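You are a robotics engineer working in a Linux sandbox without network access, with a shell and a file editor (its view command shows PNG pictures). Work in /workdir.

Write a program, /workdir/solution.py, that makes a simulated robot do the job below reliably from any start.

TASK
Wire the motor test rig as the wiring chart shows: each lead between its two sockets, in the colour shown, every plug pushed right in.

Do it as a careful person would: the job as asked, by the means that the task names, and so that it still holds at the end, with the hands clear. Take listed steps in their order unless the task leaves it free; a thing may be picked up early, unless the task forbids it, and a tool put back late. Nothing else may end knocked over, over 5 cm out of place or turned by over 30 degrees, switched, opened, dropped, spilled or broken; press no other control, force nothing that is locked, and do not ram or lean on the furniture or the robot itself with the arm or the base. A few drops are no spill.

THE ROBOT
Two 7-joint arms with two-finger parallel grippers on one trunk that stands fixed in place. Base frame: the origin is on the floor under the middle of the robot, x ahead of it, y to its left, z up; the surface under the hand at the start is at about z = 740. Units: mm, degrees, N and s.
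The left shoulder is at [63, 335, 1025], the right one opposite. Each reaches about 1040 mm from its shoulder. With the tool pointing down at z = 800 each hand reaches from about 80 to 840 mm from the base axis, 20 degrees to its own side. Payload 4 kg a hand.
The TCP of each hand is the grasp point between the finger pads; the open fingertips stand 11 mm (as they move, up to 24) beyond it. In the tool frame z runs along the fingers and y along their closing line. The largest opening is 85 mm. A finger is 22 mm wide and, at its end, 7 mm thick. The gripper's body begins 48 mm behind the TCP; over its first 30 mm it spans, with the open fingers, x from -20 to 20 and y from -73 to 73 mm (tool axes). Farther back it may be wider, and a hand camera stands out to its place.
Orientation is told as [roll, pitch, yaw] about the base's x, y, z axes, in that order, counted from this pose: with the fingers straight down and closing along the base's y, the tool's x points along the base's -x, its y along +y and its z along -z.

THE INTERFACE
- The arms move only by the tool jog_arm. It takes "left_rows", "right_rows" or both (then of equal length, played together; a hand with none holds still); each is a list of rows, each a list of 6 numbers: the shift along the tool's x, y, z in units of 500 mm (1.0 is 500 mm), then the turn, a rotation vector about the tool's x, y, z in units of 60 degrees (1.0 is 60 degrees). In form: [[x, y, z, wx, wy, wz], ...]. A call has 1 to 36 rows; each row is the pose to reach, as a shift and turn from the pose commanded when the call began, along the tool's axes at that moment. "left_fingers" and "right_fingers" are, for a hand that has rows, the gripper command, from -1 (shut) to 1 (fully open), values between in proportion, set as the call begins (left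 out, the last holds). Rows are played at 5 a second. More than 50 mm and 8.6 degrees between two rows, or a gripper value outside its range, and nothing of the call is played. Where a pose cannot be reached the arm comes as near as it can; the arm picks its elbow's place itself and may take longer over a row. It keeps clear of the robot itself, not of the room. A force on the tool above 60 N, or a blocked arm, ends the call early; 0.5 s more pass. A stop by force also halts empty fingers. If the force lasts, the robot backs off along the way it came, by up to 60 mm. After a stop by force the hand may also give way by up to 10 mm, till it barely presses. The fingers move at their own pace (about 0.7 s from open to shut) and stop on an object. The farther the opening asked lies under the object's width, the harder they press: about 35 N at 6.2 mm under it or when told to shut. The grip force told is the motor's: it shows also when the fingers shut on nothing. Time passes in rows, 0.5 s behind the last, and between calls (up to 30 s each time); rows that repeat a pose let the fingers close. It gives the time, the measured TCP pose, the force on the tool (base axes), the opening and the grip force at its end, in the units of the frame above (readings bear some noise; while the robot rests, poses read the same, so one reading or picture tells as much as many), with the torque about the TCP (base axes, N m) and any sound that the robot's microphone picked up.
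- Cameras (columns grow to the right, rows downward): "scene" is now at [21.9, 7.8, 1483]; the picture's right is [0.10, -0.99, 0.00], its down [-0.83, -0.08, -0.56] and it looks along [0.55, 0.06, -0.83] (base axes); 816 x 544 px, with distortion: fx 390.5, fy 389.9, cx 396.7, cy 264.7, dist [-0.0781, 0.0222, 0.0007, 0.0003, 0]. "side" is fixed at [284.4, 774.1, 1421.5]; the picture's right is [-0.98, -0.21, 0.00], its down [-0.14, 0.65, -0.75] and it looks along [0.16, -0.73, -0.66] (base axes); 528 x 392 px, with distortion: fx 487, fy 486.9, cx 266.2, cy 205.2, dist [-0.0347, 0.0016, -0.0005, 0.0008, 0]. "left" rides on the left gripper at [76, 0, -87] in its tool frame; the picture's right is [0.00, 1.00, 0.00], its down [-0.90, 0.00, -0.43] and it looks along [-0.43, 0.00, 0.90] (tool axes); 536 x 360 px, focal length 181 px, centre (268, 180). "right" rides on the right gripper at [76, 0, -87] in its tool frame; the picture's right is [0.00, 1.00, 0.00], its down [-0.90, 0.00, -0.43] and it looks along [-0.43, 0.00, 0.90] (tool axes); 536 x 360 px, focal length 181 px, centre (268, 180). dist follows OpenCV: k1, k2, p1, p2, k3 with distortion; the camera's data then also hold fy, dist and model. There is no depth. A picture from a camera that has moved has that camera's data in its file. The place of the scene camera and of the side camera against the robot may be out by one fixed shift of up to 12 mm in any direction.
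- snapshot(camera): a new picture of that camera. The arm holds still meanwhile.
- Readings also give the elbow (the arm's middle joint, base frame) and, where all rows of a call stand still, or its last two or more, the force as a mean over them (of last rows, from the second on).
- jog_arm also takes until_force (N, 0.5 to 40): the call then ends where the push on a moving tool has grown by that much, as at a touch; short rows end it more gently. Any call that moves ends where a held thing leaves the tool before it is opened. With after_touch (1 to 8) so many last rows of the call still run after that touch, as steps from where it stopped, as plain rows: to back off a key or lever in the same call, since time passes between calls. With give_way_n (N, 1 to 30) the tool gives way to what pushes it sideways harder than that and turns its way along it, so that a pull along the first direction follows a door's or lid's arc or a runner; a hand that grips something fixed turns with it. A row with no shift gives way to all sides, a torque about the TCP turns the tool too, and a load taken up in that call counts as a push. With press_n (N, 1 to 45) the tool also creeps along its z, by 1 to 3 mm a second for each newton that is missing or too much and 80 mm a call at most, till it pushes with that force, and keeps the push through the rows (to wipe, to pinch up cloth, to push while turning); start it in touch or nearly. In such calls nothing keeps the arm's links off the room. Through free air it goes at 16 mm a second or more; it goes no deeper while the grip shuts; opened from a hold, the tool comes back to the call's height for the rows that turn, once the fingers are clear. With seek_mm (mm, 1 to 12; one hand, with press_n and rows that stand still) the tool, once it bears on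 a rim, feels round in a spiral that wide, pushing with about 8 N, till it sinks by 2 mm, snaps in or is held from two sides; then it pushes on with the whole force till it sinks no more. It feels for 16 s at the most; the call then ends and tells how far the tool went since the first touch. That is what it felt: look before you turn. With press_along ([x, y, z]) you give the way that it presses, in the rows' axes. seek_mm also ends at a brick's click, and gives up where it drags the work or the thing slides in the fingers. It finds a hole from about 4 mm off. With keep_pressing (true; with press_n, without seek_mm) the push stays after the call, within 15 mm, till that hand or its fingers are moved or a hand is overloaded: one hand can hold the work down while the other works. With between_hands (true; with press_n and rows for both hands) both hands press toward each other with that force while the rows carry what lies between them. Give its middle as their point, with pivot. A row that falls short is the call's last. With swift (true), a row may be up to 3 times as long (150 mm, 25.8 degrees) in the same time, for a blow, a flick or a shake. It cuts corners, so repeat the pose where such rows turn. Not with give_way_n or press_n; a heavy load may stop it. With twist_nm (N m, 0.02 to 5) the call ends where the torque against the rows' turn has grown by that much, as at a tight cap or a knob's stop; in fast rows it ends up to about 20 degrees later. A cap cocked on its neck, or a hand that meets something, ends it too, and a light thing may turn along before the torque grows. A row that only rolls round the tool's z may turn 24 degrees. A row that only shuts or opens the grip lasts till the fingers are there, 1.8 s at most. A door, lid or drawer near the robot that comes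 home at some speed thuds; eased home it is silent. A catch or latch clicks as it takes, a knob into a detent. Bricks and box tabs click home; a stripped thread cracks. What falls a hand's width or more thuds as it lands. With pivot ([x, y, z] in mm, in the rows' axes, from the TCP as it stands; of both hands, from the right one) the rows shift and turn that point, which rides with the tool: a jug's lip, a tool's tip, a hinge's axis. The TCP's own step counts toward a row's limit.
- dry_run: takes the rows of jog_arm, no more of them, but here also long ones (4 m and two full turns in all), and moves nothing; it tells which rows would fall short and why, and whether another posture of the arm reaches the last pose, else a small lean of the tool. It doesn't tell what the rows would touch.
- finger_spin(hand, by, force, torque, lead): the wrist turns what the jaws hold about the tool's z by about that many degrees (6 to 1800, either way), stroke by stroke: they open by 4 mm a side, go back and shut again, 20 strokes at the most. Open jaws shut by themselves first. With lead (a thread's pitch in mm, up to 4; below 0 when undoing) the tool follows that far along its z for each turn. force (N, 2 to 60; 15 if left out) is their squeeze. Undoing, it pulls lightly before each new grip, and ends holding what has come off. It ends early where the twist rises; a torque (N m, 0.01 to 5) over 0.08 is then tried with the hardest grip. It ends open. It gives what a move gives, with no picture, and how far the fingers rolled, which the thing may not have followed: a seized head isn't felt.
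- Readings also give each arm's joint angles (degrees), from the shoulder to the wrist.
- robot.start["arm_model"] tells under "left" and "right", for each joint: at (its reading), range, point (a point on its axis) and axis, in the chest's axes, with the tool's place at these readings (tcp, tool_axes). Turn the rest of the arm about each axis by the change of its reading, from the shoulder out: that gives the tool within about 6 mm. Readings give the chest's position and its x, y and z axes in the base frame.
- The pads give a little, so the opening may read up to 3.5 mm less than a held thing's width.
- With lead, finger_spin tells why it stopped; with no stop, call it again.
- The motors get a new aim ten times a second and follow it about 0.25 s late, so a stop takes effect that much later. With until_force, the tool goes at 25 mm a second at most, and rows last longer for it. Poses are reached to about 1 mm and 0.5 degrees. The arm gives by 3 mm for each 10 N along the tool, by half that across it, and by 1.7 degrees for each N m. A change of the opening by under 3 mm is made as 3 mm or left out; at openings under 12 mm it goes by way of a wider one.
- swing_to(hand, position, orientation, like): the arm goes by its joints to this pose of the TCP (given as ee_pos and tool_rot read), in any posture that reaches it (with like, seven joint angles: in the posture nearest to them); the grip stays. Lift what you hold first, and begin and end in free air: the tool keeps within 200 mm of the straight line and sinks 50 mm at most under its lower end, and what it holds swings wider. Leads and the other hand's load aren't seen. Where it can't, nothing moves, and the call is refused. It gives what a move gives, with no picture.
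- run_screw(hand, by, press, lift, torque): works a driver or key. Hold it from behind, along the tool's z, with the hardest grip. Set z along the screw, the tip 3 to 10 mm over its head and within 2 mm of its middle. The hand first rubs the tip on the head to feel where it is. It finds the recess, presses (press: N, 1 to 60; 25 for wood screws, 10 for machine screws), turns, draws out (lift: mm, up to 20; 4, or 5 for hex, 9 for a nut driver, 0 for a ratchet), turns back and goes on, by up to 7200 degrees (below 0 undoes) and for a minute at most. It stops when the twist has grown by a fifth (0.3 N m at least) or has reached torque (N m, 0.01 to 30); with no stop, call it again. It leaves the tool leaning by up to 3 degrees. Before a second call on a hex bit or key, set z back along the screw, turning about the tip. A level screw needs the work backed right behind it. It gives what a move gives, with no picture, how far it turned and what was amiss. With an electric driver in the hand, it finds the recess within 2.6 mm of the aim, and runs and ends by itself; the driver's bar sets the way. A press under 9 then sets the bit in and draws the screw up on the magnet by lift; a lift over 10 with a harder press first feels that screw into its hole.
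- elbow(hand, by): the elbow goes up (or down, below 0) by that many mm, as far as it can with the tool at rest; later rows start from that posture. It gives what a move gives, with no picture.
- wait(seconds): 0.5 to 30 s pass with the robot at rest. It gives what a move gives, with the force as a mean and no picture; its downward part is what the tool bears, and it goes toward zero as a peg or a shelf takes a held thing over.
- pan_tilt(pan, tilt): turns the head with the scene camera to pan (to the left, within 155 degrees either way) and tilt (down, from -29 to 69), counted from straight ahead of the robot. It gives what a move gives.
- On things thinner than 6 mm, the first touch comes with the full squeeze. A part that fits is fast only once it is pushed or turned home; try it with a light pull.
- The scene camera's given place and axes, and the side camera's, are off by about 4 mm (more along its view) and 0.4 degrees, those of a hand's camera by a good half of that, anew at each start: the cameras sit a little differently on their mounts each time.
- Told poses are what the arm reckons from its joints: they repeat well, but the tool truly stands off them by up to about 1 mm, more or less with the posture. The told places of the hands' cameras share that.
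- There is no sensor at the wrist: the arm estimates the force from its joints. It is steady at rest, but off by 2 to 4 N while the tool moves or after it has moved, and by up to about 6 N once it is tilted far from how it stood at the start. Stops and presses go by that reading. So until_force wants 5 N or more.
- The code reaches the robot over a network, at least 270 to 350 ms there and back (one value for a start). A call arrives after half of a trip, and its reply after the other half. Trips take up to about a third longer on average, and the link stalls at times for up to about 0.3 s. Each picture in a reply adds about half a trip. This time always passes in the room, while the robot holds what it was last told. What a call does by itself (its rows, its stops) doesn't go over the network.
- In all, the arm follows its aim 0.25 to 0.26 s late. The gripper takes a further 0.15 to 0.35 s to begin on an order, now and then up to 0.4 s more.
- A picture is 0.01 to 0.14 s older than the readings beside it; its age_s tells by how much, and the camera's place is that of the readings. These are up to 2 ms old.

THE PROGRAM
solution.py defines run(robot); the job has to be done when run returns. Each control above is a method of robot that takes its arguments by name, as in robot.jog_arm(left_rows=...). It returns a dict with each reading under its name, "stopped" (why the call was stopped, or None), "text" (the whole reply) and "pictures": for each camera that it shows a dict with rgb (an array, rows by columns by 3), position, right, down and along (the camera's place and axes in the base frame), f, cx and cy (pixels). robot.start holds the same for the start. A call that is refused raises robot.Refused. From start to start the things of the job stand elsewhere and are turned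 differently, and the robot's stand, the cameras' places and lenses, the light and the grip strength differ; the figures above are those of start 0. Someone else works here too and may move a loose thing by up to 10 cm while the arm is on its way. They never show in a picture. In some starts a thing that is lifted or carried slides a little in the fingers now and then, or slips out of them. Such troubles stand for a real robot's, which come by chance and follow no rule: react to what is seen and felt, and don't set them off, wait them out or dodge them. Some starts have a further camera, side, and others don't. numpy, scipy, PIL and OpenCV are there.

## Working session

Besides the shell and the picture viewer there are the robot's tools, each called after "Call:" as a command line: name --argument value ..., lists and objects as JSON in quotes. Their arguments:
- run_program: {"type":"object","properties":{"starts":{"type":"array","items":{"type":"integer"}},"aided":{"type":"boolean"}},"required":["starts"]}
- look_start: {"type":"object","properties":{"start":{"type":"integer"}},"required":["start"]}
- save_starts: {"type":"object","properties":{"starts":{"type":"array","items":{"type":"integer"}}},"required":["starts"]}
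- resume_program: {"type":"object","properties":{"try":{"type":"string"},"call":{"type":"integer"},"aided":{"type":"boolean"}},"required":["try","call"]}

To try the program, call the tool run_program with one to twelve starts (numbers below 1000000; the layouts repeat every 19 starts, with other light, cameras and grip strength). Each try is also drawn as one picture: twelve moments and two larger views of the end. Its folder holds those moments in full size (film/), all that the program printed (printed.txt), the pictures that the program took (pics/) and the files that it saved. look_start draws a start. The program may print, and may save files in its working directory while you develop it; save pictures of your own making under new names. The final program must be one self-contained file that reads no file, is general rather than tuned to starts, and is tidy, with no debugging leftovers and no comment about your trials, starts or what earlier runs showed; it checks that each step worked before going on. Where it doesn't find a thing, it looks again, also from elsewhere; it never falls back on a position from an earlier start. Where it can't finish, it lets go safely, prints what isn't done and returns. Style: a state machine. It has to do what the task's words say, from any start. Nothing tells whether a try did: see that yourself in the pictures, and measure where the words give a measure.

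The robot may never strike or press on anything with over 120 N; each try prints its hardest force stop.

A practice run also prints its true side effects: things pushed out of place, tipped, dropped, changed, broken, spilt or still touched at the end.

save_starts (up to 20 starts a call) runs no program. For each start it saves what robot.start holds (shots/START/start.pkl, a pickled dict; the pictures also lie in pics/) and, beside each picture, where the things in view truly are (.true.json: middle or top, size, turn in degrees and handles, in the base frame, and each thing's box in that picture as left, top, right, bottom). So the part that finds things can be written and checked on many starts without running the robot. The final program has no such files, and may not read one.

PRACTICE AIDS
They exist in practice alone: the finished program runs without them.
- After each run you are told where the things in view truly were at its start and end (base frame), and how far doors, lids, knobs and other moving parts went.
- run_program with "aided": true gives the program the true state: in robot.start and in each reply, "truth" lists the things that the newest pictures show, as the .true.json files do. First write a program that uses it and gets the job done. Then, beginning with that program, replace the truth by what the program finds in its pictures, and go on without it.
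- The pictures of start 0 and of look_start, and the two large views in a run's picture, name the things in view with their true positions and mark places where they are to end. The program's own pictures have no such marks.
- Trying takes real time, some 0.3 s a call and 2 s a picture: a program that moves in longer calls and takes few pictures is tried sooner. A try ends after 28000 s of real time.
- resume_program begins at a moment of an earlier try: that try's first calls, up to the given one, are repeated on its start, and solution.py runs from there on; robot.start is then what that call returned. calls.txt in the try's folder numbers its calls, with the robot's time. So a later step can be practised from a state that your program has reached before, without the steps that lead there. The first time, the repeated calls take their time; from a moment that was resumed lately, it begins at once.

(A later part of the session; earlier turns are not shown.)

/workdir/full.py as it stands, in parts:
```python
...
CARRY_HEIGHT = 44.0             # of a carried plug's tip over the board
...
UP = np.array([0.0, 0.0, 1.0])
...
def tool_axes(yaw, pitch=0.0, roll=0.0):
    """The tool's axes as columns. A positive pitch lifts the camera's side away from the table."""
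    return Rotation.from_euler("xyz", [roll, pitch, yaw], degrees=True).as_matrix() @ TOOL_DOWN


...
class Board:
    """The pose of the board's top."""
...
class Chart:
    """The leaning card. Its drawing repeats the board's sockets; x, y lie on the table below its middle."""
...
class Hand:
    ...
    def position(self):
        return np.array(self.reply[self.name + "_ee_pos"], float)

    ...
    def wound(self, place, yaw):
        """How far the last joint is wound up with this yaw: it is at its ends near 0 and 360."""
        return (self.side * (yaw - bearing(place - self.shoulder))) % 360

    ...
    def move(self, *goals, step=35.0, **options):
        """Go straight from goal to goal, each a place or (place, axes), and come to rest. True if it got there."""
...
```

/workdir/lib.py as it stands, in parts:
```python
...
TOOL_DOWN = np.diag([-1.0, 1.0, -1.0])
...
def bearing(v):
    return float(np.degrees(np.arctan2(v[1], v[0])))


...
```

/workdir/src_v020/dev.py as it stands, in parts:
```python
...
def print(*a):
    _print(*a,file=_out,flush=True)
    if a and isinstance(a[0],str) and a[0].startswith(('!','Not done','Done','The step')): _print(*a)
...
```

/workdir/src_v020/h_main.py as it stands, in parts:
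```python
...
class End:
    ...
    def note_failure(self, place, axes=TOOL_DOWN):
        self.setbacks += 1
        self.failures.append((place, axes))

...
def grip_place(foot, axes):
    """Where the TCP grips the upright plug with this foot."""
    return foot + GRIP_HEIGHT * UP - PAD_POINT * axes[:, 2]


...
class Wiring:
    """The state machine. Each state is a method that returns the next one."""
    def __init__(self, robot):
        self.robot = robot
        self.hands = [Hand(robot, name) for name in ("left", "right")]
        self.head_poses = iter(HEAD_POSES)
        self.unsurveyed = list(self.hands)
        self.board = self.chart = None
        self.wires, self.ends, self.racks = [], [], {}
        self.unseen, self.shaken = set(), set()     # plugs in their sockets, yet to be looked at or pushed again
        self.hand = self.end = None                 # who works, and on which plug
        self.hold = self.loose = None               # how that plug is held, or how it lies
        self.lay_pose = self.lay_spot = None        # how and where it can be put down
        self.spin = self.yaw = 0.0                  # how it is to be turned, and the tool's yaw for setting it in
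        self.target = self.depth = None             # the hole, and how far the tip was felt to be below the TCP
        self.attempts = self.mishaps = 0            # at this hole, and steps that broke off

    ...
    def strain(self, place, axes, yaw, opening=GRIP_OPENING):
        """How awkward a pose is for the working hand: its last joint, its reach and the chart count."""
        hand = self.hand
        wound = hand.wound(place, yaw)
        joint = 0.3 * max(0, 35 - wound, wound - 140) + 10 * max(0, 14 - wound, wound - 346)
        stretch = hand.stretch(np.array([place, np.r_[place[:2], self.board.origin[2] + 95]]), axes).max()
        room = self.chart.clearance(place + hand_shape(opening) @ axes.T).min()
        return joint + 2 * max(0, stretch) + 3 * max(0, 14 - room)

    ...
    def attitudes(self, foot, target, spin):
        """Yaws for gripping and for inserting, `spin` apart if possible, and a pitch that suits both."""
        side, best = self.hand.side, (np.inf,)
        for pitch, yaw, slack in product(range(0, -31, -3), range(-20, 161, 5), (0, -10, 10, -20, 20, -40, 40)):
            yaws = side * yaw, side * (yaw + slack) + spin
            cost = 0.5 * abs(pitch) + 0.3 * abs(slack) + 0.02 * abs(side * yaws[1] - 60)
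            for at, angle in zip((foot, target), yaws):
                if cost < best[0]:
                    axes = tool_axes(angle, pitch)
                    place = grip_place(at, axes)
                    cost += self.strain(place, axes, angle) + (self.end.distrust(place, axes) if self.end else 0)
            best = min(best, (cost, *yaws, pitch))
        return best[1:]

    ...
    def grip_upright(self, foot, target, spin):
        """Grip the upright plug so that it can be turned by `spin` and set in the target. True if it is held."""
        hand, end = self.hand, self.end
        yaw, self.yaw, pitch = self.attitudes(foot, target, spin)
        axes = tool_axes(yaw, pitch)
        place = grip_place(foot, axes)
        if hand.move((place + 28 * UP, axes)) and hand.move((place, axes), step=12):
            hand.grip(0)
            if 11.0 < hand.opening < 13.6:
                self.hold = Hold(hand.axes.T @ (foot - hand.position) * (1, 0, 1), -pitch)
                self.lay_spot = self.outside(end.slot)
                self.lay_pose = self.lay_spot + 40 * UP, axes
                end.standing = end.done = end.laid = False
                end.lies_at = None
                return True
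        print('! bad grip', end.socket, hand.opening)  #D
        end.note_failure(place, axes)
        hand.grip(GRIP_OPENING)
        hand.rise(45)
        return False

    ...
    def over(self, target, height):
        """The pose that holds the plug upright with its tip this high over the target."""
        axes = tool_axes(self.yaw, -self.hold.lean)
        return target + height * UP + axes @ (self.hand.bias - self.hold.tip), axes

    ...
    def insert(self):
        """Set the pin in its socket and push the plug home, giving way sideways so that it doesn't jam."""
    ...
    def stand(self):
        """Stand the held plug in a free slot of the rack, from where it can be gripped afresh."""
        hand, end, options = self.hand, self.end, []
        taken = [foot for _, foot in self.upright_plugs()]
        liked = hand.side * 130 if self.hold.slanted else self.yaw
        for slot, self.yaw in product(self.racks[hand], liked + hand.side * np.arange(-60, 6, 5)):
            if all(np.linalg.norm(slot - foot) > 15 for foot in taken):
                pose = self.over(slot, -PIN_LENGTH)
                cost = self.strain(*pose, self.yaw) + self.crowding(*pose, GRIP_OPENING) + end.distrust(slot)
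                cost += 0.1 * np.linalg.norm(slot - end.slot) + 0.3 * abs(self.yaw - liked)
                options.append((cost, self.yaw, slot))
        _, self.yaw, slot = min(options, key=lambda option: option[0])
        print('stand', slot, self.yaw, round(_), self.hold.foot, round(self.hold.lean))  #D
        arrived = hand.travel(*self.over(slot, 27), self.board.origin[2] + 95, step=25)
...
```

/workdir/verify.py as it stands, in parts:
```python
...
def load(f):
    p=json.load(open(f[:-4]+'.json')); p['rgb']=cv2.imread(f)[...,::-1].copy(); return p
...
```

View /workdir/v/a.png

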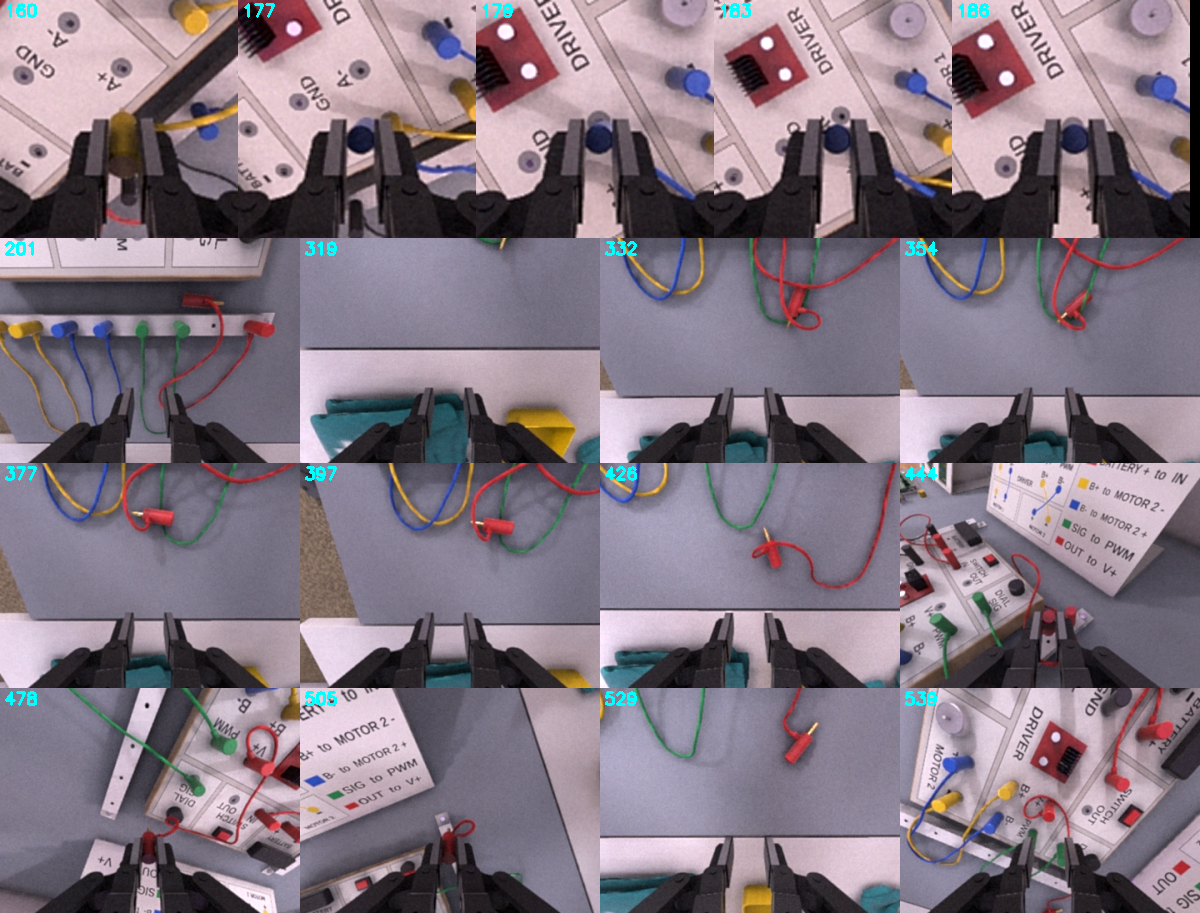

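```bash
cd /workdir && cat > poses.py <<'E'
import sys,glob,json
from lib import *
C=np.array([[0,1,0],[-.9,0,-.43],[-.43,0,.9]]).T; C/=np.linalg.norm(C,axis=0)
for a in sys.argv[2:]:
    p=json.load(open(glob.glob(f'runs/{sys.argv[1]}/pics/{int(a):03d}_*.json')[0]))
    R=np.stack([p[k] for k in('right','down','along')],1)@C.T
    tcp=np.array(p['position'])-R@[76,0,-87]
    e=Rotation.from_matrix(R@TOOL_DOWN).as_euler('xyz',degrees=True)
    w=tcp-309.5*R[:,2]-[63,-335,1025]
    print(a,tcp.round(),e.round(),'wrist',np.linalg.norm(w).round(),'wound',round((-(e[2]-bearing(tcp-[63,-335,0])))%360))
E
python poses.py 020_start134 385 405 418 444 451 453 458 473 478 499 505 515 539 552 600 609 615; python poses.py 019_start115 $(ls runs/019_start115/pics/*right.png | tail -12 | sed 's/.*\/\([0-9]*\)_.*/\1/' | head -8); sed -n 415,425p runs/020_start134/calls.txt | tr '\n' ';'
```

```text
385 [ 819. -279.  838.] [  0. -12. -30.] wrist 714.0 wound 34
405 [ 819. -279.  837.] [ -0. -12. -30.] wrist 716.0 wound 34
418 [ 807. -272.  836.] [  0. -12. -30.] wrist 706.0 wound 35
444 [ 754. -290.  825.] [  -0.   63. -130.] wrist 543.0 wound 134
451 [ 718. -349.  843.] [  0.  -0. -90.] wrist 667.0 wound 89
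453 [ 770. -287.  838.] [ -0.  -3. -80.] wrist 719.0 wound 84
458 [ 686. -150.  868.] [  0.  -6. -40.] wrist 651.0 wound 57
473 [ 819. -278.  837.] [ -0. -12. -30.] wrist 717.0 wound 34
478 [ 779. -227.  868.] [ 0. -9. 25.] wrist 695.0 wound 344
499 [ 769. -225.  892.] [-1. -9. 28.] wrist 687.0 wound 341
505 [ 802. -272.  911.] [  1.  23. 160.] wrist 657.0 wound 205
515 [ 801. -270.  912.] [  0.  23. 160.] wrist 656.0 wound 205
539 [ 694. -165.  855.] [  0.  -0. -60.] wrist 667.0 wound 75
552 [ 686. -151.  868.] [ -0.   0. -60.] wrist 668.0 wound 77
600 [ 755. -289.  828.] [  -0.   60. -130.] wrist 546.0 wound 134
609 [ 770. -287.  838.] [ -0.  -3. -80.] wrist 718.0 wound 84
615 [ 729. -133.  869.] [ -0.  -9. -15.] wrist 673.0 wound 32
347 [ 751. -283.  825.] [  -0.   63. -130.] wrist 538.0 wound 135
355 [ 714. -344.  843.] [ -0.  -0. -90.] wrist 665.0 wound 89
357 [ 768. -281.  838.] [  0.  -3. -75.] wrist 714.0 wound 80
362 [ 681. -147.  869.] [ -0.  -3. -80.] wrist 667.0 wound 97
364 [ 682. -147.  835.] [ -0.  -3. -80.] wrist 661.0 wound 97
373 [ 782. -284.  842.] [  0. -12. -85.] wrist 732.0 wound 89
378 [ 723. -129.  867.] [ -0. -12. -20.] wrist 658.0 wound 37
380 [ 723. -128.  834.] [  0. -12. -20.] wrist 652.0 wound 37
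415 823.7 s jog_arm;416 827.1 s jog_arm;417 829.5 s jog_arm;418 831.2 s jog_arm;419 834.6 s jog_arm;420 834.9 s snapshot;421 837.4 s jog_arm;422 839.3 s jog_arm;423 841.0 s jog_arm;424 844.9 s jog_arm;425 845.2 s snapshot;
```

```bash
cd /workdir && python - <<'E'
def sub(p,*pairs):
    s=open(p).read()
    for old,new in pairs:
        assert s.count(old)==1,(p,old,s.count(old))
        s=s.replace(old,new)
    open(p,'w').write(s)
sub('src/h_main.py',
('''        side, best = self.hand.side, (np.inf,)
        for pitch, yaw, slack in product(range(0, -31, -3), range(-20, 161, 5), (0, -10, 10, -20, 20, -40, 40)):
            yaws = side * yaw, side * (yaw + slack) + spin
            cost = 0.5 * abs(pitch) + 0.3 * abs(slack) + 0.02 * abs(side * yaws[1] - 60)
''','''        hand, side, best = self.hand, self.hand.side, (np.inf,)
        slacks = 0, -10, 10, -20, 20, -40, 40, -70, 70, -110, 110
        for slack, pitch, yaw in product(slacks, range(0, -31, -3), range(-20, 161, 5)):
            yaws = side * yaw, side * (yaw + slack) + spin
            past_the_stop = abs(hand.wound(foot, yaws[0]) - hand.wound(target, yaws[1])) > 180
            cost = 0.5 * abs(pitch) + 0.3 * abs(slack) + 0.02 * abs(side * yaws[1] - 60) + 1000 * past_the_stop
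'''),
('''        yaw, self.yaw, pitch = self.attitudes(foot, target, spin)
        axes = tool_axes(yaw, pitch)
''','''        self.rack_yaw, self.yaw, pitch = self.attitudes(foot, target, spin)
        axes = tool_axes(self.rack_yaw, pitch)
'''),
('''        self.spin = self.yaw = 0.0                  # how it is to be turned, and the tool's yaw for setting it in
''','''        self.spin = 0.0                             # how it is to be turned
        self.yaw = self.rack_yaw = 0.0              # the tool's yaw for setting it in, and for putting it back
'''),
('''        hand = self.hand
        self.depth, self.attempts = None, 0
        place, axes = self.over(self.board.socket(self.end.socket), CARRY_HEIGHT)
        hand.move(hand.position + 25 * UP, np.r_[hand.position[:2], place[2]], (place, axes), step=20)
        return self.aim if hand.holding else self.lost
''','''        """Lift the plug and bring it over its socket. If the arm doesn't get there, it goes back in the rack."""
        hand, socket = self.hand, self.board.socket(self.end.socket)
        self.depth, self.attempts = None, 0
        place, axes = self.over(socket, CARRY_HEIGHT)
        arrived = hand.move(hand.position + 25 * UP, np.r_[hand.position[:2], place[2]], (place, axes), step=20)
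        if not hand.holding:
            return self.lost
        if arrived:
            return self.aim
        print('! carry fell short', self.end.socket)  #D
        self.end.note_failure(grip_place(socket, axes), axes)
        return self.stand
'''),
('''        liked = hand.side * 130 if self.hold.slanted else self.yaw
''','''        liked = hand.side * 130 if self.hold.slanted else self.rack_yaw
'''))
E
./mk.sh dev.py; python -c "import solution"; python - <<'E'
import sys,time; sys.path.insert(0,'/workdir')
import full as F, numpy as np, pickle
class R: start=pickle.load(open('/workdir/shots/1/start.pkl','rb'))
w=F.Wiring(R); w.board=F.Board(636,-93,774,0); w.chart=F.Chart(880,-93,740,0); w.hand=w.hands[1]
for spin in (0,30,70,110,-110):
    t=time.time(); print(spin,w.attitudes(np.array([806,-270,758.]),w.board.socket('OUT'),spin),round(time.time()-t,2))
E
```

```text
0 (-150, -160, -3) 0.06
30 (-45, -15, -15) 0.09
70 (-45, -15, -15) 0.2
110 (-55, -15, -21) 0.2
-110 (-30, -70, -12) 0.36
```

Call:
run_program --starts '[134,153,172,191,148,167,186,118]' --aided true

```text
start 134: the program ran to its end; ended at 813 s after 400 calls; force stops 0; side effects: none; picture: runs/021_start134/film.png
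truly, at the start (base frame, mm): yellow lead middle [546.0, 183.0, 748.0]; yellow plug middle [526.0, 80.0, 766.0], turned 90.0 degrees; yellow plug middle [566.0, 80.0, 766.0], turned 90.0 degrees; blue lead middle [626.0, 183.0, 748.0]; blue plug middle [606.0, 80.0, 766.0], turned 90.0 degrees; blue plug middle [646.0, 80.0, 766.0], turned 90.0 degrees; black lead middle [706.0, 183.0, 748.0]; black plug middle [686.0, 80.0, 766.0], turned 90.0 degrees; black plug middle [726.0, 80.0, 766.0], turned 90.0 degrees; red lead middle [786.0, 183.0, 748.0]; red plug middle [766.0, 80.0, 766.0], turned 90.0 degrees; red plug middle [806.0, 80.0, 766.0], turned 90.0 degrees; yellow lead middle [546.0, -372.0, 748.0]; yellow plug middle [526.0, -270.0, 766.0], turned -90.0 degrees; yellow plug middle [566.0, -270.0, 766.0], turned -90.0 degrees; blue lead middle [626.0, -373.0, 748.0]
truly, at the end (base frame, mm): yellow lead middle [561.0, 96.0, 761.0]; yellow plug middle [584.0, 7.0, 783.0], turned 129.0 degrees; yellow plug middle [636.0, 7.0, 782.0], turned 133.0 degrees; blue lead middle [571.0, 60.0, 775.0]; blue plug middle [584.0, -37.0, 783.0], turned 116.0 degrees; blue plug middle [636.0, -37.0, 783.0], turned 115.0 degrees; black lead middle [644.0, 69.0, 768.0]; black plug middle [684.0, -37.0, 783.0], turned 116.0 degrees; black plug middle [728.0, 7.0, 783.0], turned 123.0 degrees; red lead middle [709.0, 33.0, 784.0]; red plug middle [728.0, -37.0, 783.0], turned 113.0 degrees; red plug middle [728.0, -87.0, 783.0], turned 128.0 degrees; yellow lead middle [583.0, -265.0, 764.0]; yellow plug middle [584.0, -193.0, 783.0], turned -126.0 degrees; yellow plug middle [636.0, -149.0, 783.0], turned -120.0 degrees; blue lead middle [574.0, -268.0, 764.0]
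! carry fell short BATTERY -
! stood BATTERY - 15
! top BATTERY + True 2.3
! V+ endwise
! V+ across
! V+ slanted
! stood V+ 15
Done: every lead is wired.

start 153: the program ran to its end; ended at 712 s after 365 calls; force stops 0; side effects: none; picture: runs/021_start153/film.png
truly, at the start (base frame, mm): yellow lead middle [546.0, 183.0, 748.0]; yellow plug middle [526.0, 80.0, 766.0], turned 90.0 degrees; yellow plug middle [566.0, 80.0, 766.0], turned 90.0 degrees; blue lead middle [626.0, 183.0, 748.0]; blue plug middle [606.0, 80.0, 766.0], turned 90.0 degrees; blue plug middle [646.0, 80.0, 766.0], turned 90.0 degrees; black lead middle [706.0, 183.0, 748.0]; black plug middle [686.0, 80.0, 766.0], turned 90.0 degrees; black plug middle [726.0, 80.0, 766.0], turned 90.0 degrees; red lead middle [786.0, 183.0, 748.0]; red plug middle [766.0, 80.0, 766.0], turned 90.0 degrees; red plug middle [806.0, 80.0, 766.0], turned 90.0 degrees; yellow lead middle [546.0, -372.0, 748.0]; yellow plug middle [526.0, -270.0, 766.0], turned -90.0 degrees; yellow plug middle [566.0, -270.0, 766.0], turned -90.0 degrees; blue lead middle [626.0, -373.0, 748.0]
truly, at the end (base frame, mm): yellow lead middle [564.0, 96.0, 761.0]; yellow plug middle [584.0, 7.0, 783.0], turned 129.0 degrees; yellow plug middle [636.0, 7.0, 782.0], turned 137.0 degrees; blue lead middle [571.0, 59.0, 768.0]; blue plug middle [584.0, -37.0, 783.0], turned 116.0 degrees; blue plug middle [636.0, -37.0, 783.0], turned 112.0 degrees; black lead middle [646.0, 69.0, 766.0]; black plug middle [684.0, -37.0, 783.0], turned 115.0 degrees; black plug middle [728.0, 7.0, 783.0], turned 118.0 degrees; red lead middle [719.0, 35.0, 783.0]; red plug middle [728.0, -37.0, 783.0], turned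 105.0 degrees; red plug middle [728.0, -87.0, 783.0], turned 122.0 degrees; yellow lead middle [582.0, -265.0, 764.0]; yellow plug middle [584.0, -193.0, 783.0], turned -126.0 degrees; yellow plug middle [636.0, -149.0, 783.0], turned -121.0 degrees; blue lead middle [574.0, -268.0, 765.0]
! carry fell short BATTERY -
! stood BATTERY - 15
! V+ endwise
! V+ slanted
! stood V+ 14
! bad grip OUT 26.9
Done: every lead is wired.

start 172: the program ran to its end; ended at 780 s after 375 calls; force stops 0; side effects: none; picture: runs/021_start172/film.png
truly, at the start (base frame, mm): yellow lead middle [546.0, 183.0, 748.0]; yellow plug middle [526.0, 80.0, 766.0], turned 90.0 degrees; yellow plug middle [566.0, 80.0, 766.0], turned 90.0 degrees; blue lead middle [626.0, 183.0, 748.0]; blue plug middle [606.0, 80.0, 766.0], turned 90.0 degrees; blue plug middle [646.0, 80.0, 766.0], turned 90.0 degrees; black lead middle [706.0, 183.0, 748.0]; black plug middle [686.0, 80.0, 766.0], turned 90.0 degrees; black plug middle [726.0, 80.0, 766.0], turned 90.0 degrees; red lead middle [786.0, 183.0, 748.0]; red plug middle [766.0, 80.0, 766.0], turned 90.0 degrees; red plug middle [806.0, 80.0, 766.0], turned 90.0 degrees; yellow lead middle [546.0, -372.0, 748.0]; yellow plug middle [526.0, -270.0, 766.0], turned -90.0 degrees; yellow plug middle [566.0, -270.0, 766.0], turned -90.0 degrees; blue lead middle [626.0, -373.0, 748.0]
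truly, at the end (base frame, mm): yellow lead middle [551.0, 90.0, 762.0]; yellow plug middle [584.0, 7.0, 783.0], turned 129.0 degrees; yellow plug middle [636.0, 7.0, 782.0], turned 133.0 degrees; blue lead middle [572.0, 61.0, 775.0]; blue plug middle [584.0, -37.0, 783.0], turned 116.0 degrees; blue plug middle [636.0, -37.0, 783.0], turned 115.0 degrees; black lead middle [648.0, 72.0, 768.0]; black plug middle [684.0, -37.0, 783.0], turned 115.0 degrees; black plug middle [728.0, 7.0, 782.0], turned 121.0 degrees; red lead middle [707.0, 33.0, 784.0]; red plug middle [728.0, -37.0, 783.0], turned 114.0 degrees; red plug middle [728.0, -87.0, 783.0], turned 128.0 degrees; yellow lead middle [580.0, -264.0, 764.0]; yellow plug middle [584.0, -193.0, 783.0], turned -126.0 degrees; yellow plug middle [636.0, -149.0, 783.0], turned -120.0 degrees; blue lead middle [570.0, -266.0, 765.0]
! carry fell short BATTERY -
! stood BATTERY - 15
! V+ endwise
! V+ slanted
! stood V+ 15
Done: every lead is wired.

start 191: the program ran to its end; ended at 804 s after 393 calls; force stops 0; side effects: none; picture: runs/021_start191/film.png
truly, at the start (base frame, mm): yellow lead middle [546.0, 183.0, 748.0]; yellow plug middle [526.0, 80.0, 766.0], turned 90.0 degrees; yellow plug middle [566.0, 80.0, 766.0], turned 90.0 degrees; blue lead middle [626.0, 183.0, 748.0]; blue plug middle [606.0, 80.0, 766.0], turned 90.0 degrees; blue plug middle [646.0, 80.0, 766.0], turned 90.0 degrees; black lead middle [706.0, 183.0, 748.0]; black plug middle [686.0, 80.0, 766.0], turned 90.0 degrees; black plug middle [726.0, 80.0, 766.0], turned 90.0 degrees; red lead middle [786.0, 183.0, 748.0]; red plug middle [766.0, 80.0, 766.0], turned 90.0 degrees; red plug middle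 [806.0, 80.0, 766.0], turned 90.0 degrees; yellow lead middle [546.0, -372.0, 748.0]; yellow plug middle [526.0, -270.0, 766.0], turned -90.0 degrees; yellow plug middle [566.0, -270.0, 766.0], turned -90.0 degrees; blue lead middle [626.0, -373.0, 748.0]
truly, at the end (base frame, mm): yellow lead middle [560.0, 95.0, 761.0]; yellow plug middle [584.0, 7.0, 783.0], turned 129.0 degrees; yellow plug middle [636.0, 7.0, 782.0], turned 134.0 degrees; blue lead middle [571.0, 60.0, 775.0]; blue plug middle [584.0, -37.0, 783.0], turned 115.0 degrees; blue plug middle [636.0, -37.0, 783.0], turned 115.0 degrees; black lead middle [644.0, 69.0, 768.0]; black plug middle [684.0, -37.0, 783.0], turned 116.0 degrees; black plug middle [728.0, 7.0, 782.0], turned 123.0 degrees; red lead middle [710.0, 34.0, 784.0]; red plug middle [728.0, -37.0, 783.0], turned 115.0 degrees; red plug middle [728.0, -87.0, 783.0], turned 125.0 degrees; yellow lead middle [583.0, -265.0, 764.0]; yellow plug middle [584.0, -193.0, 783.0], turned -126.0 degrees; yellow plug middle [636.0, -149.0, 783.0], turned -120.0 degrees; blue lead middle [572.0, -267.0, 765.0]
! carry fell short BATTERY -
! stood BATTERY - 15
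! V+ endwise
! V+ across
! V+ slanted
! stood V+ 14
! top V+ True 0.2
! bad grip OUT 26.8
Done: every lead is wired.

start 148: the program ran to its end; ended at 803 s after 395 calls; force stops 0; side effects: none; picture: runs/021_start148/film.png
truly, at the start (base frame, mm): yellow lead middle [446.0, 233.0, 748.0]; yellow plug middle [426.0, 130.0, 766.0], turned 90.0 degrees; yellow plug middle [466.0, 130.0, 766.0], turned 90.0 degrees; blue lead middle [526.0, 233.0, 748.0]; blue plug middle [506.0, 130.0, 766.0], turned 90.0 degrees; blue plug middle [546.0, 130.0, 766.0], turned 90.0 degrees; black lead middle [606.0, 233.0, 748.0]; black plug middle [586.0, 130.0, 766.0], turned 90.0 degrees; black plug middle [626.0, 130.0, 766.0], turned 90.0 degrees; red lead middle [642.0, 193.0, 755.0]; red plug middle [660.0, 106.0, 746.0], turned -120.0 degrees; red plug middle [706.0, 130.0, 766.0], turned 90.0 degrees; yellow lead middle [446.0, -322.0, 748.0]; yellow plug middle [426.0, -220.0, 766.0], turned -90.0 degrees; yellow plug middle [466.0, -220.0, 766.0], turned -90.0 degrees; blue lead middle [526.0, -323.0, 748.0]
truly, at the end (base frame, mm): yellow lead middle [444.0, 128.0, 759.0]; yellow plug middle [469.0, 41.0, 783.0], turned 115.0 degrees; yellow plug middle [521.0, 41.0, 783.0], turned 123.0 degrees; blue lead middle [459.0, 95.0, 774.0]; blue plug middle [469.0, -3.0, 783.0], turned 114.0 degrees; blue plug middle [521.0, -3.0, 783.0], turned 116.0 degrees; black lead middle [534.0, 107.0, 769.0]; black plug middle [569.0, -2.0, 783.0], turned 116.0 degrees; black plug middle [613.0, 42.0, 783.0], turned 118.0 degrees; red lead middle [657.0, 41.0, 780.0]; red plug middle [613.0, -2.0, 783.0], turned 118.0 degrees; red plug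 middle [614.0, -52.0, 783.0], turned 111.0 degrees; yellow lead middle [482.0, -202.0, 779.0]; yellow plug middle [470.0, -159.0, 783.0], turned -124.0 degrees; yellow plug middle [522.0, -115.0, 783.0], turned -115.0 degrees; blue lead middle [456.0, -230.0, 765.0]
! haul BATTERY + None
! stood IN 15
! BATTERY + slanted
! lost BATTERY +
! BATTERY + slanted
! stood BATTERY + 13
! top BATTERY + True 0.4
! top IN True 0.4
Done: every lead is wired.

start 167: the program ran to its end; ended at 754 s after 361 calls; force stops 0; side effects: none; picture: runs/021_start167/film.png
truly, at the start (base frame, mm): yellow lead middle [446.0, 233.0, 748.0]; yellow plug middle [426.0, 130.0, 766.0], turned 90.0 degrees; yellow plug middle [466.0, 130.0, 766.0], turned 90.0 degrees; blue lead middle [526.0, 233.0, 748.0]; blue plug middle [506.0, 130.0, 766.0], turned 90.0 degrees; blue plug middle [546.0, 130.0, 766.0], turned 90.0 degrees; black lead middle [606.0, 233.0, 748.0]; black plug middle [586.0, 130.0, 766.0], turned 90.0 degrees; black plug middle [626.0, 130.0, 766.0], turned 90.0 degrees; red lead middle [642.0, 193.0, 755.0]; red plug middle [660.0, 106.0, 746.0], turned -120.0 degrees; red plug middle [706.0, 130.0, 766.0], turned 90.0 degrees; yellow lead middle [446.0, -322.0, 748.0]; yellow plug middle [426.0, -220.0, 766.0], turned -90.0 degrees; yellow plug middle [466.0, -220.0, 766.0], turned -90.0 degrees; blue lead middle [526.0, -323.0, 748.0]
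truly, at the end (base frame, mm): yellow lead middle [444.0, 128.0, 759.0]; yellow plug middle [469.0, 41.0, 783.0], turned 116.0 degrees; yellow plug middle [521.0, 41.0, 783.0], turned 121.0 degrees; blue lead middle [459.0, 95.0, 774.0]; blue plug middle [469.0, -3.0, 783.0], turned 116.0 degrees; blue plug middle [521.0, -3.0, 783.0], turned 115.0 degrees; black lead middle [533.0, 106.0, 769.0]; black plug middle [569.0, -2.0, 783.0], turned 116.0 degrees; black plug middle [613.0, 42.0, 783.0], turned 119.0 degrees; red lead middle [656.0, 40.0, 780.0]; red plug middle [613.0, -2.0, 783.0], turned 119.0 degrees; red plug middle [614.0, -52.0, 783.0], turned 116.0 degrees; yellow lead middle [472.0, -233.0, 764.0]; yellow plug middle [470.0, -159.0, 783.0], turned -116.0 degrees; yellow plug middle [522.0, -115.0, 783.0], turned -118.0 degrees; blue lead middle [465.0, -234.0, 762.0]
! haul BATTERY + None
! stood IN 15
! BATTERY + slanted
! stood BATTERY + 13
! top BATTERY + True 0.7
! top IN True 0.7
Done: every lead is wired.

start 186: the program ran to its end; ended at 737 s after 358 calls; force stops 0; side effects: none; picture: runs/021_start186/film.png
truly, at the start (base frame, mm): yellow lead middle [446.0, 233.0, 748.0]; yellow plug middle [426.0, 130.0, 766.0], turned 90.0 degrees; yellow plug middle [466.0, 130.0, 766.0], turned 90.0 degrees; blue lead middle [526.0, 233.0, 748.0]; blue plug middle [506.0, 130.0, 766.0], turned 90.0 degrees; blue plug middle [546.0, 130.0, 766.0], turned 90.0 degrees; black lead middle [606.0, 233.0, 748.0]; black plug middle [586.0, 130.0, 766.0], turned 90.0 degrees; black plug middle [626.0, 130.0, 766.0], turned 90.0 degrees; red lead middle [642.0, 193.0, 755.0]; red plug middle [660.0, 106.0, 746.0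], turned -120.0 degrees; red plug middle [706.0, 130.0, 766.0], turned 90.0 degrees; yellow lead middle [446.0, -322.0, 748.0]; yellow plug middle [426.0, -220.0, 766.0], turned -90.0 degrees; yellow plug middle [466.0, -220.0, 766.0], turned -90.0 degrees; blue lead middle [526.0, -323.0, 748.0]
truly, at the end (base frame, mm): yellow lead middle [444.0, 128.0, 759.0]; yellow plug middle [469.0, 41.0, 782.0], turned 116.0 degrees; yellow plug middle [521.0, 41.0, 783.0], turned 123.0 degrees; blue lead middle [459.0, 95.0, 774.0]; blue plug middle [469.0, -3.0, 783.0], turned 116.0 degrees; blue plug middle [521.0, -3.0, 783.0], turned 114.0 degrees; black lead middle [535.0, 107.0, 769.0]; black plug middle [569.0, -2.0, 783.0], turned 116.0 degrees; black plug middle [613.0, 42.0, 782.0], turned 115.0 degrees; red lead middle [657.0, 41.0, 778.0]; red plug middle [613.0, -2.0, 783.0], turned 118.0 degrees; red plug middle [614.0, -52.0, 783.0], turned 107.0 degrees; yellow lead middle [470.0, -231.0, 764.0]; yellow plug middle [470.0, -159.0, 783.0], turned -124.0 degrees; yellow plug middle [522.0, -115.0, 783.0], turned -117.0 degrees; blue lead middle [436.0, -221.0, 765.0]
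! haul BATTERY + None
! stood IN 15
! BATTERY + slanted
! stood BATTERY + 17
! top BATTERY + True 0.7
Done: every lead is wired.

start 118: the program ran to its end; ended at 712 s after 374 calls; force stops 0; side effects: none; picture: runs/021_start118/film.png
truly, at the start (base frame, mm): yellow lead middle [496.0, 283.0, 748.0]; yellow plug middle [476.0, 180.0, 766.0], turned 90.0 degrees; yellow plug middle [516.0, 180.0, 766.0], turned 90.0 degrees; blue lead middle [576.0, 283.0, 748.0]; blue plug middle [556.0, 180.0, 766.0], turned 90.0 degrees; blue plug middle [596.0, 180.0, 766.0], turned 90.0 degrees; black lead middle [656.0, 283.0, 748.0]; black plug middle [636.0, 180.0, 766.0], turned 90.0 degrees; black plug middle [676.0, 180.0, 766.0], turned 90.0 degrees; red lead middle [736.0, 283.0, 748.0]; red plug middle [716.0, 180.0, 766.0], turned 90.0 degrees; red plug middle [756.0, 180.0, 766.0], turned 90.0 degrees; yellow lead middle [496.0, -272.0, 748.0]; yellow plug middle [476.0, -170.0, 766.0], turned -90.0 degrees; yellow plug middle [516.0, -170.0, 766.0], turned -90.0 degrees; blue lead middle [576.0, -273.0, 748.0]
truly, at the end (base frame, mm): yellow lead middle [515.0, 179.0, 768.0]; yellow plug middle [552.0, 113.0, 783.0], turned 146.0 degrees; yellow plug middle [604.0, 112.0, 783.0], turned 145.0 degrees; blue lead middle [531.0, 145.0, 774.0]; blue plug middle [551.0, 69.0, 783.0], turned 115.0 degrees; blue plug middle [603.0, 67.0, 783.0], turned 121.0 degrees; black lead middle [618.0, 175.0, 768.0]; black plug middle [651.0, 66.0, 783.0], turned 114.0 degrees; black plug middle [696.0, 109.0, 783.0], turned 113.0 degrees; red lead middle [674.0, 136.0, 782.0]; red plug middle [695.0, 65.0, 783.0], turned 115.0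 degrees; red plug middle [694.0, 15.0, 783.0], turned 120.0 degrees; yellow lead middle [517.0, -147.0, 767.0]; yellow plug middle [548.0, -87.0, 783.0], turned -131.0 degrees; yellow plug middle [601.0, -44.0, 783.0], turned -121.0 degrees; blue lead middle [510.0, -147.0, 767.0]
! bad grip MOTOR 1 - 13.6
! POP 59
! top MOTOR 1 + True 0.8
! top A+ False -8.4
! top MOTOR 1 - True 0.7
! A+ slanted
! stood A+ 13
! top A+ True 0.6
! top A- True 1.0
Done: every lead is wired.
```

```bash
cd /workdir && ls && ls src && wc -l src/*.py && cat mk.sh && cat sh.py
```

```text
an1.py
an2.py
an3.py
an4.py
base.py
common.py
full.py
held.pkl
held_data.py
lib.py
log.txt
mk.sh
pics
poses.py
pseq.py
pv.py
pz.py
runs
sh.py
shots
sl.py
solution.py
solution_v019.py
solution_v020.py
src
src_v014
src_v017
src_v019
src_v020
st.py
start0
t1.py
t10.py
t2.py
t3.py
t4.py
t5.py
t6.py
t7.py
t8.py
t9.py
v
verify.py
a_head.py
b_view.py
c2_chart.py
c_board.py
d2_held.py
d2_lying.py
d_plugs.py
dev.py
drop.py
e_hand.py
h_main.py
short.py
v1_main.py
v2_main.py
x1.py
  100 src/a_head.py
   99 src/b_view.py
   99 src/c2_chart.py
  119 src/c_board.py
   83 src/d2_held.py
   79 src/d2_lying.py
   86 src/d_plugs.py
   29 src/dev.py
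   21 src/drop.py
  160 src/e_hand.py
  709 src/h_main.py
    8 src/short.py
   55 src/v1_main.py
   92 src/v2_main.py
    8 src/x1.py
 1747 total
#!/bin/bash
cd /workdir/src; P="a_head.py b_view.py c_board.py c2_chart.py d_plugs.py d2_held.py d2_lying.py e_hand.py"
cat $P > ../lib.py; cat $P h_main.py > ../full.py
if [ "$1" == final ]; then grep -v '#D$' ../full.py > ../solution.py; else cat ../full.py "$@" > ../solution.py; fi
import sys,re
from common import *
def show(run,a,b):
    L=runlog(run)
    for i in range(a,b+1):
        n,k,r=L[i]
        if n!='jog_arm': print(i,n); continue
        h='left' if 'left_rows' in k else 'right'
        x=[l for l in r['text'].split('\n') if not l.startswith(('left_','right_','chest','head','t:','left joints','right joints'))]
        print(i,len(k[h+'_rows']),r[h+'_ee_pos'],r[h+'_tool_rot'],'F',r[h+'_wrist_force'],'o',r[h+'_opening'],'J',[round(v) for v in r[h+'_joint angles']],{a[-7:]:round(b,1) for a,b in k.items() if 'rows' not in a and 'along' not in a} or '',re.sub(r'.*as the arm can: |\(1 is at the shoulder\)|\(the readings.*','',' | '.join(x))[:150])
if __name__=='__main__':
    a=sys.argv[1:]
    for j in range(0,len(a),3): print(a[j]); show(a[j],int(a[j+1]),int(a[j+2]))
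```

```bash
cd /workdir && grep -n -i "fell short\|bad grip" runs/021_*/log.txt | head -30; diff -r src src_v020
```

```text
runs/021_start118/log.txt:93:! bad grip MOTOR 1 - 13.6
runs/021_start134/log.txt:184:! carry fell short BATTERY -
runs/021_start153/log.txt:184:! carry fell short BATTERY -
runs/021_start153/log.txt:632:! bad grip OUT 26.9
runs/021_start172/log.txt:185:! carry fell short BATTERY -
runs/021_start191/log.txt:185:! carry fell short BATTERY -
runs/021_start191/log.txt:674:! bad grip OUT 26.8
diff -r src/h_main.py src_v020/h_main.py
69,70c69
<         self.spin = 0.0                             # how it is to be turned
<         self.yaw = self.rack_yaw = 0.0              # the tool's yaw for setting it in, and for putting it back
---
>         self.spin = self.yaw = 0.0                  # how it is to be turned, and the tool's yaw for setting it in
265,267c264,265
<         hand, side, best = self.hand, self.hand.side, (np.inf,)
<         slacks = 0, -10, 10, -20, 20, -40, 40, -70, 70, -110, 110
<         for slack, pitch, yaw in product(slacks, range(0, -31, -3), range(-20, 161, 5)):
---
>         side, best = self.hand.side, (np.inf,)
>         for pitch, yaw, slack in product(range(0, -31, -3), range(-20, 161, 5), (0, -10, 10, -20, 20, -40, 40)):
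269,270c267
<             past_the_stop = abs(hand.wound(foot, yaws[0]) - hand.wound(target, yaws[1])) > 180
<             cost = 0.5 * abs(pitch) + 0.3 * abs(slack) + 0.02 * abs(side * yaws[1] - 60) + 1000 * past_the_stop
---
>             cost = 0.5 * abs(pitch) + 0.3 * abs(slack) + 0.02 * abs(side * yaws[1] - 60)
297,298c294,295
<         self.rack_yaw, self.yaw, pitch = self.attitudes(foot, target, spin)
<         axes = tool_axes(self.rack_yaw, pitch)
---
>         yaw, self.yaw, pitch = self.attitudes(foot, target, spin)
>         axes = tool_axes(yaw, pitch)
349,350c346
<         """Lift the plug and bring it over its socket. If the arm doesn't get there, it goes back in the rack."""
<         hand, socket = self.hand, self.board.socket(self.end.socket)
---
>         hand = self.hand
352,360c348,350
<         place, axes = self.over(socket, CARRY_HEIGHT)
<         arrived = hand.move(hand.position + 25 * UP, np.r_[hand.position[:2], place[2]], (place, axes), step=20)
<         if not hand.holding:
<             return self.lost
<         if arrived:
<             return self.aim
<         print('! carry fell short', self.end.socket)  #D
<         self.end.note_failure(grip_place(socket, axes), axes)
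<         return self.stand
---
>         place, axes = self.over(self.board.socket(self.end.socket), CARRY_HEIGHT)
>         hand.move(hand.position + 25 * UP, np.r_[hand.position[:2], place[2]], (place, axes), step=20)
>         return self.aim if hand.holding else self.lost
641c631
<         liked = hand.side * 130 if self.hold.slanted else self.rack_yaw
---
>         liked = hand.side * 130 if self.hold.slanted else self.yaw
```

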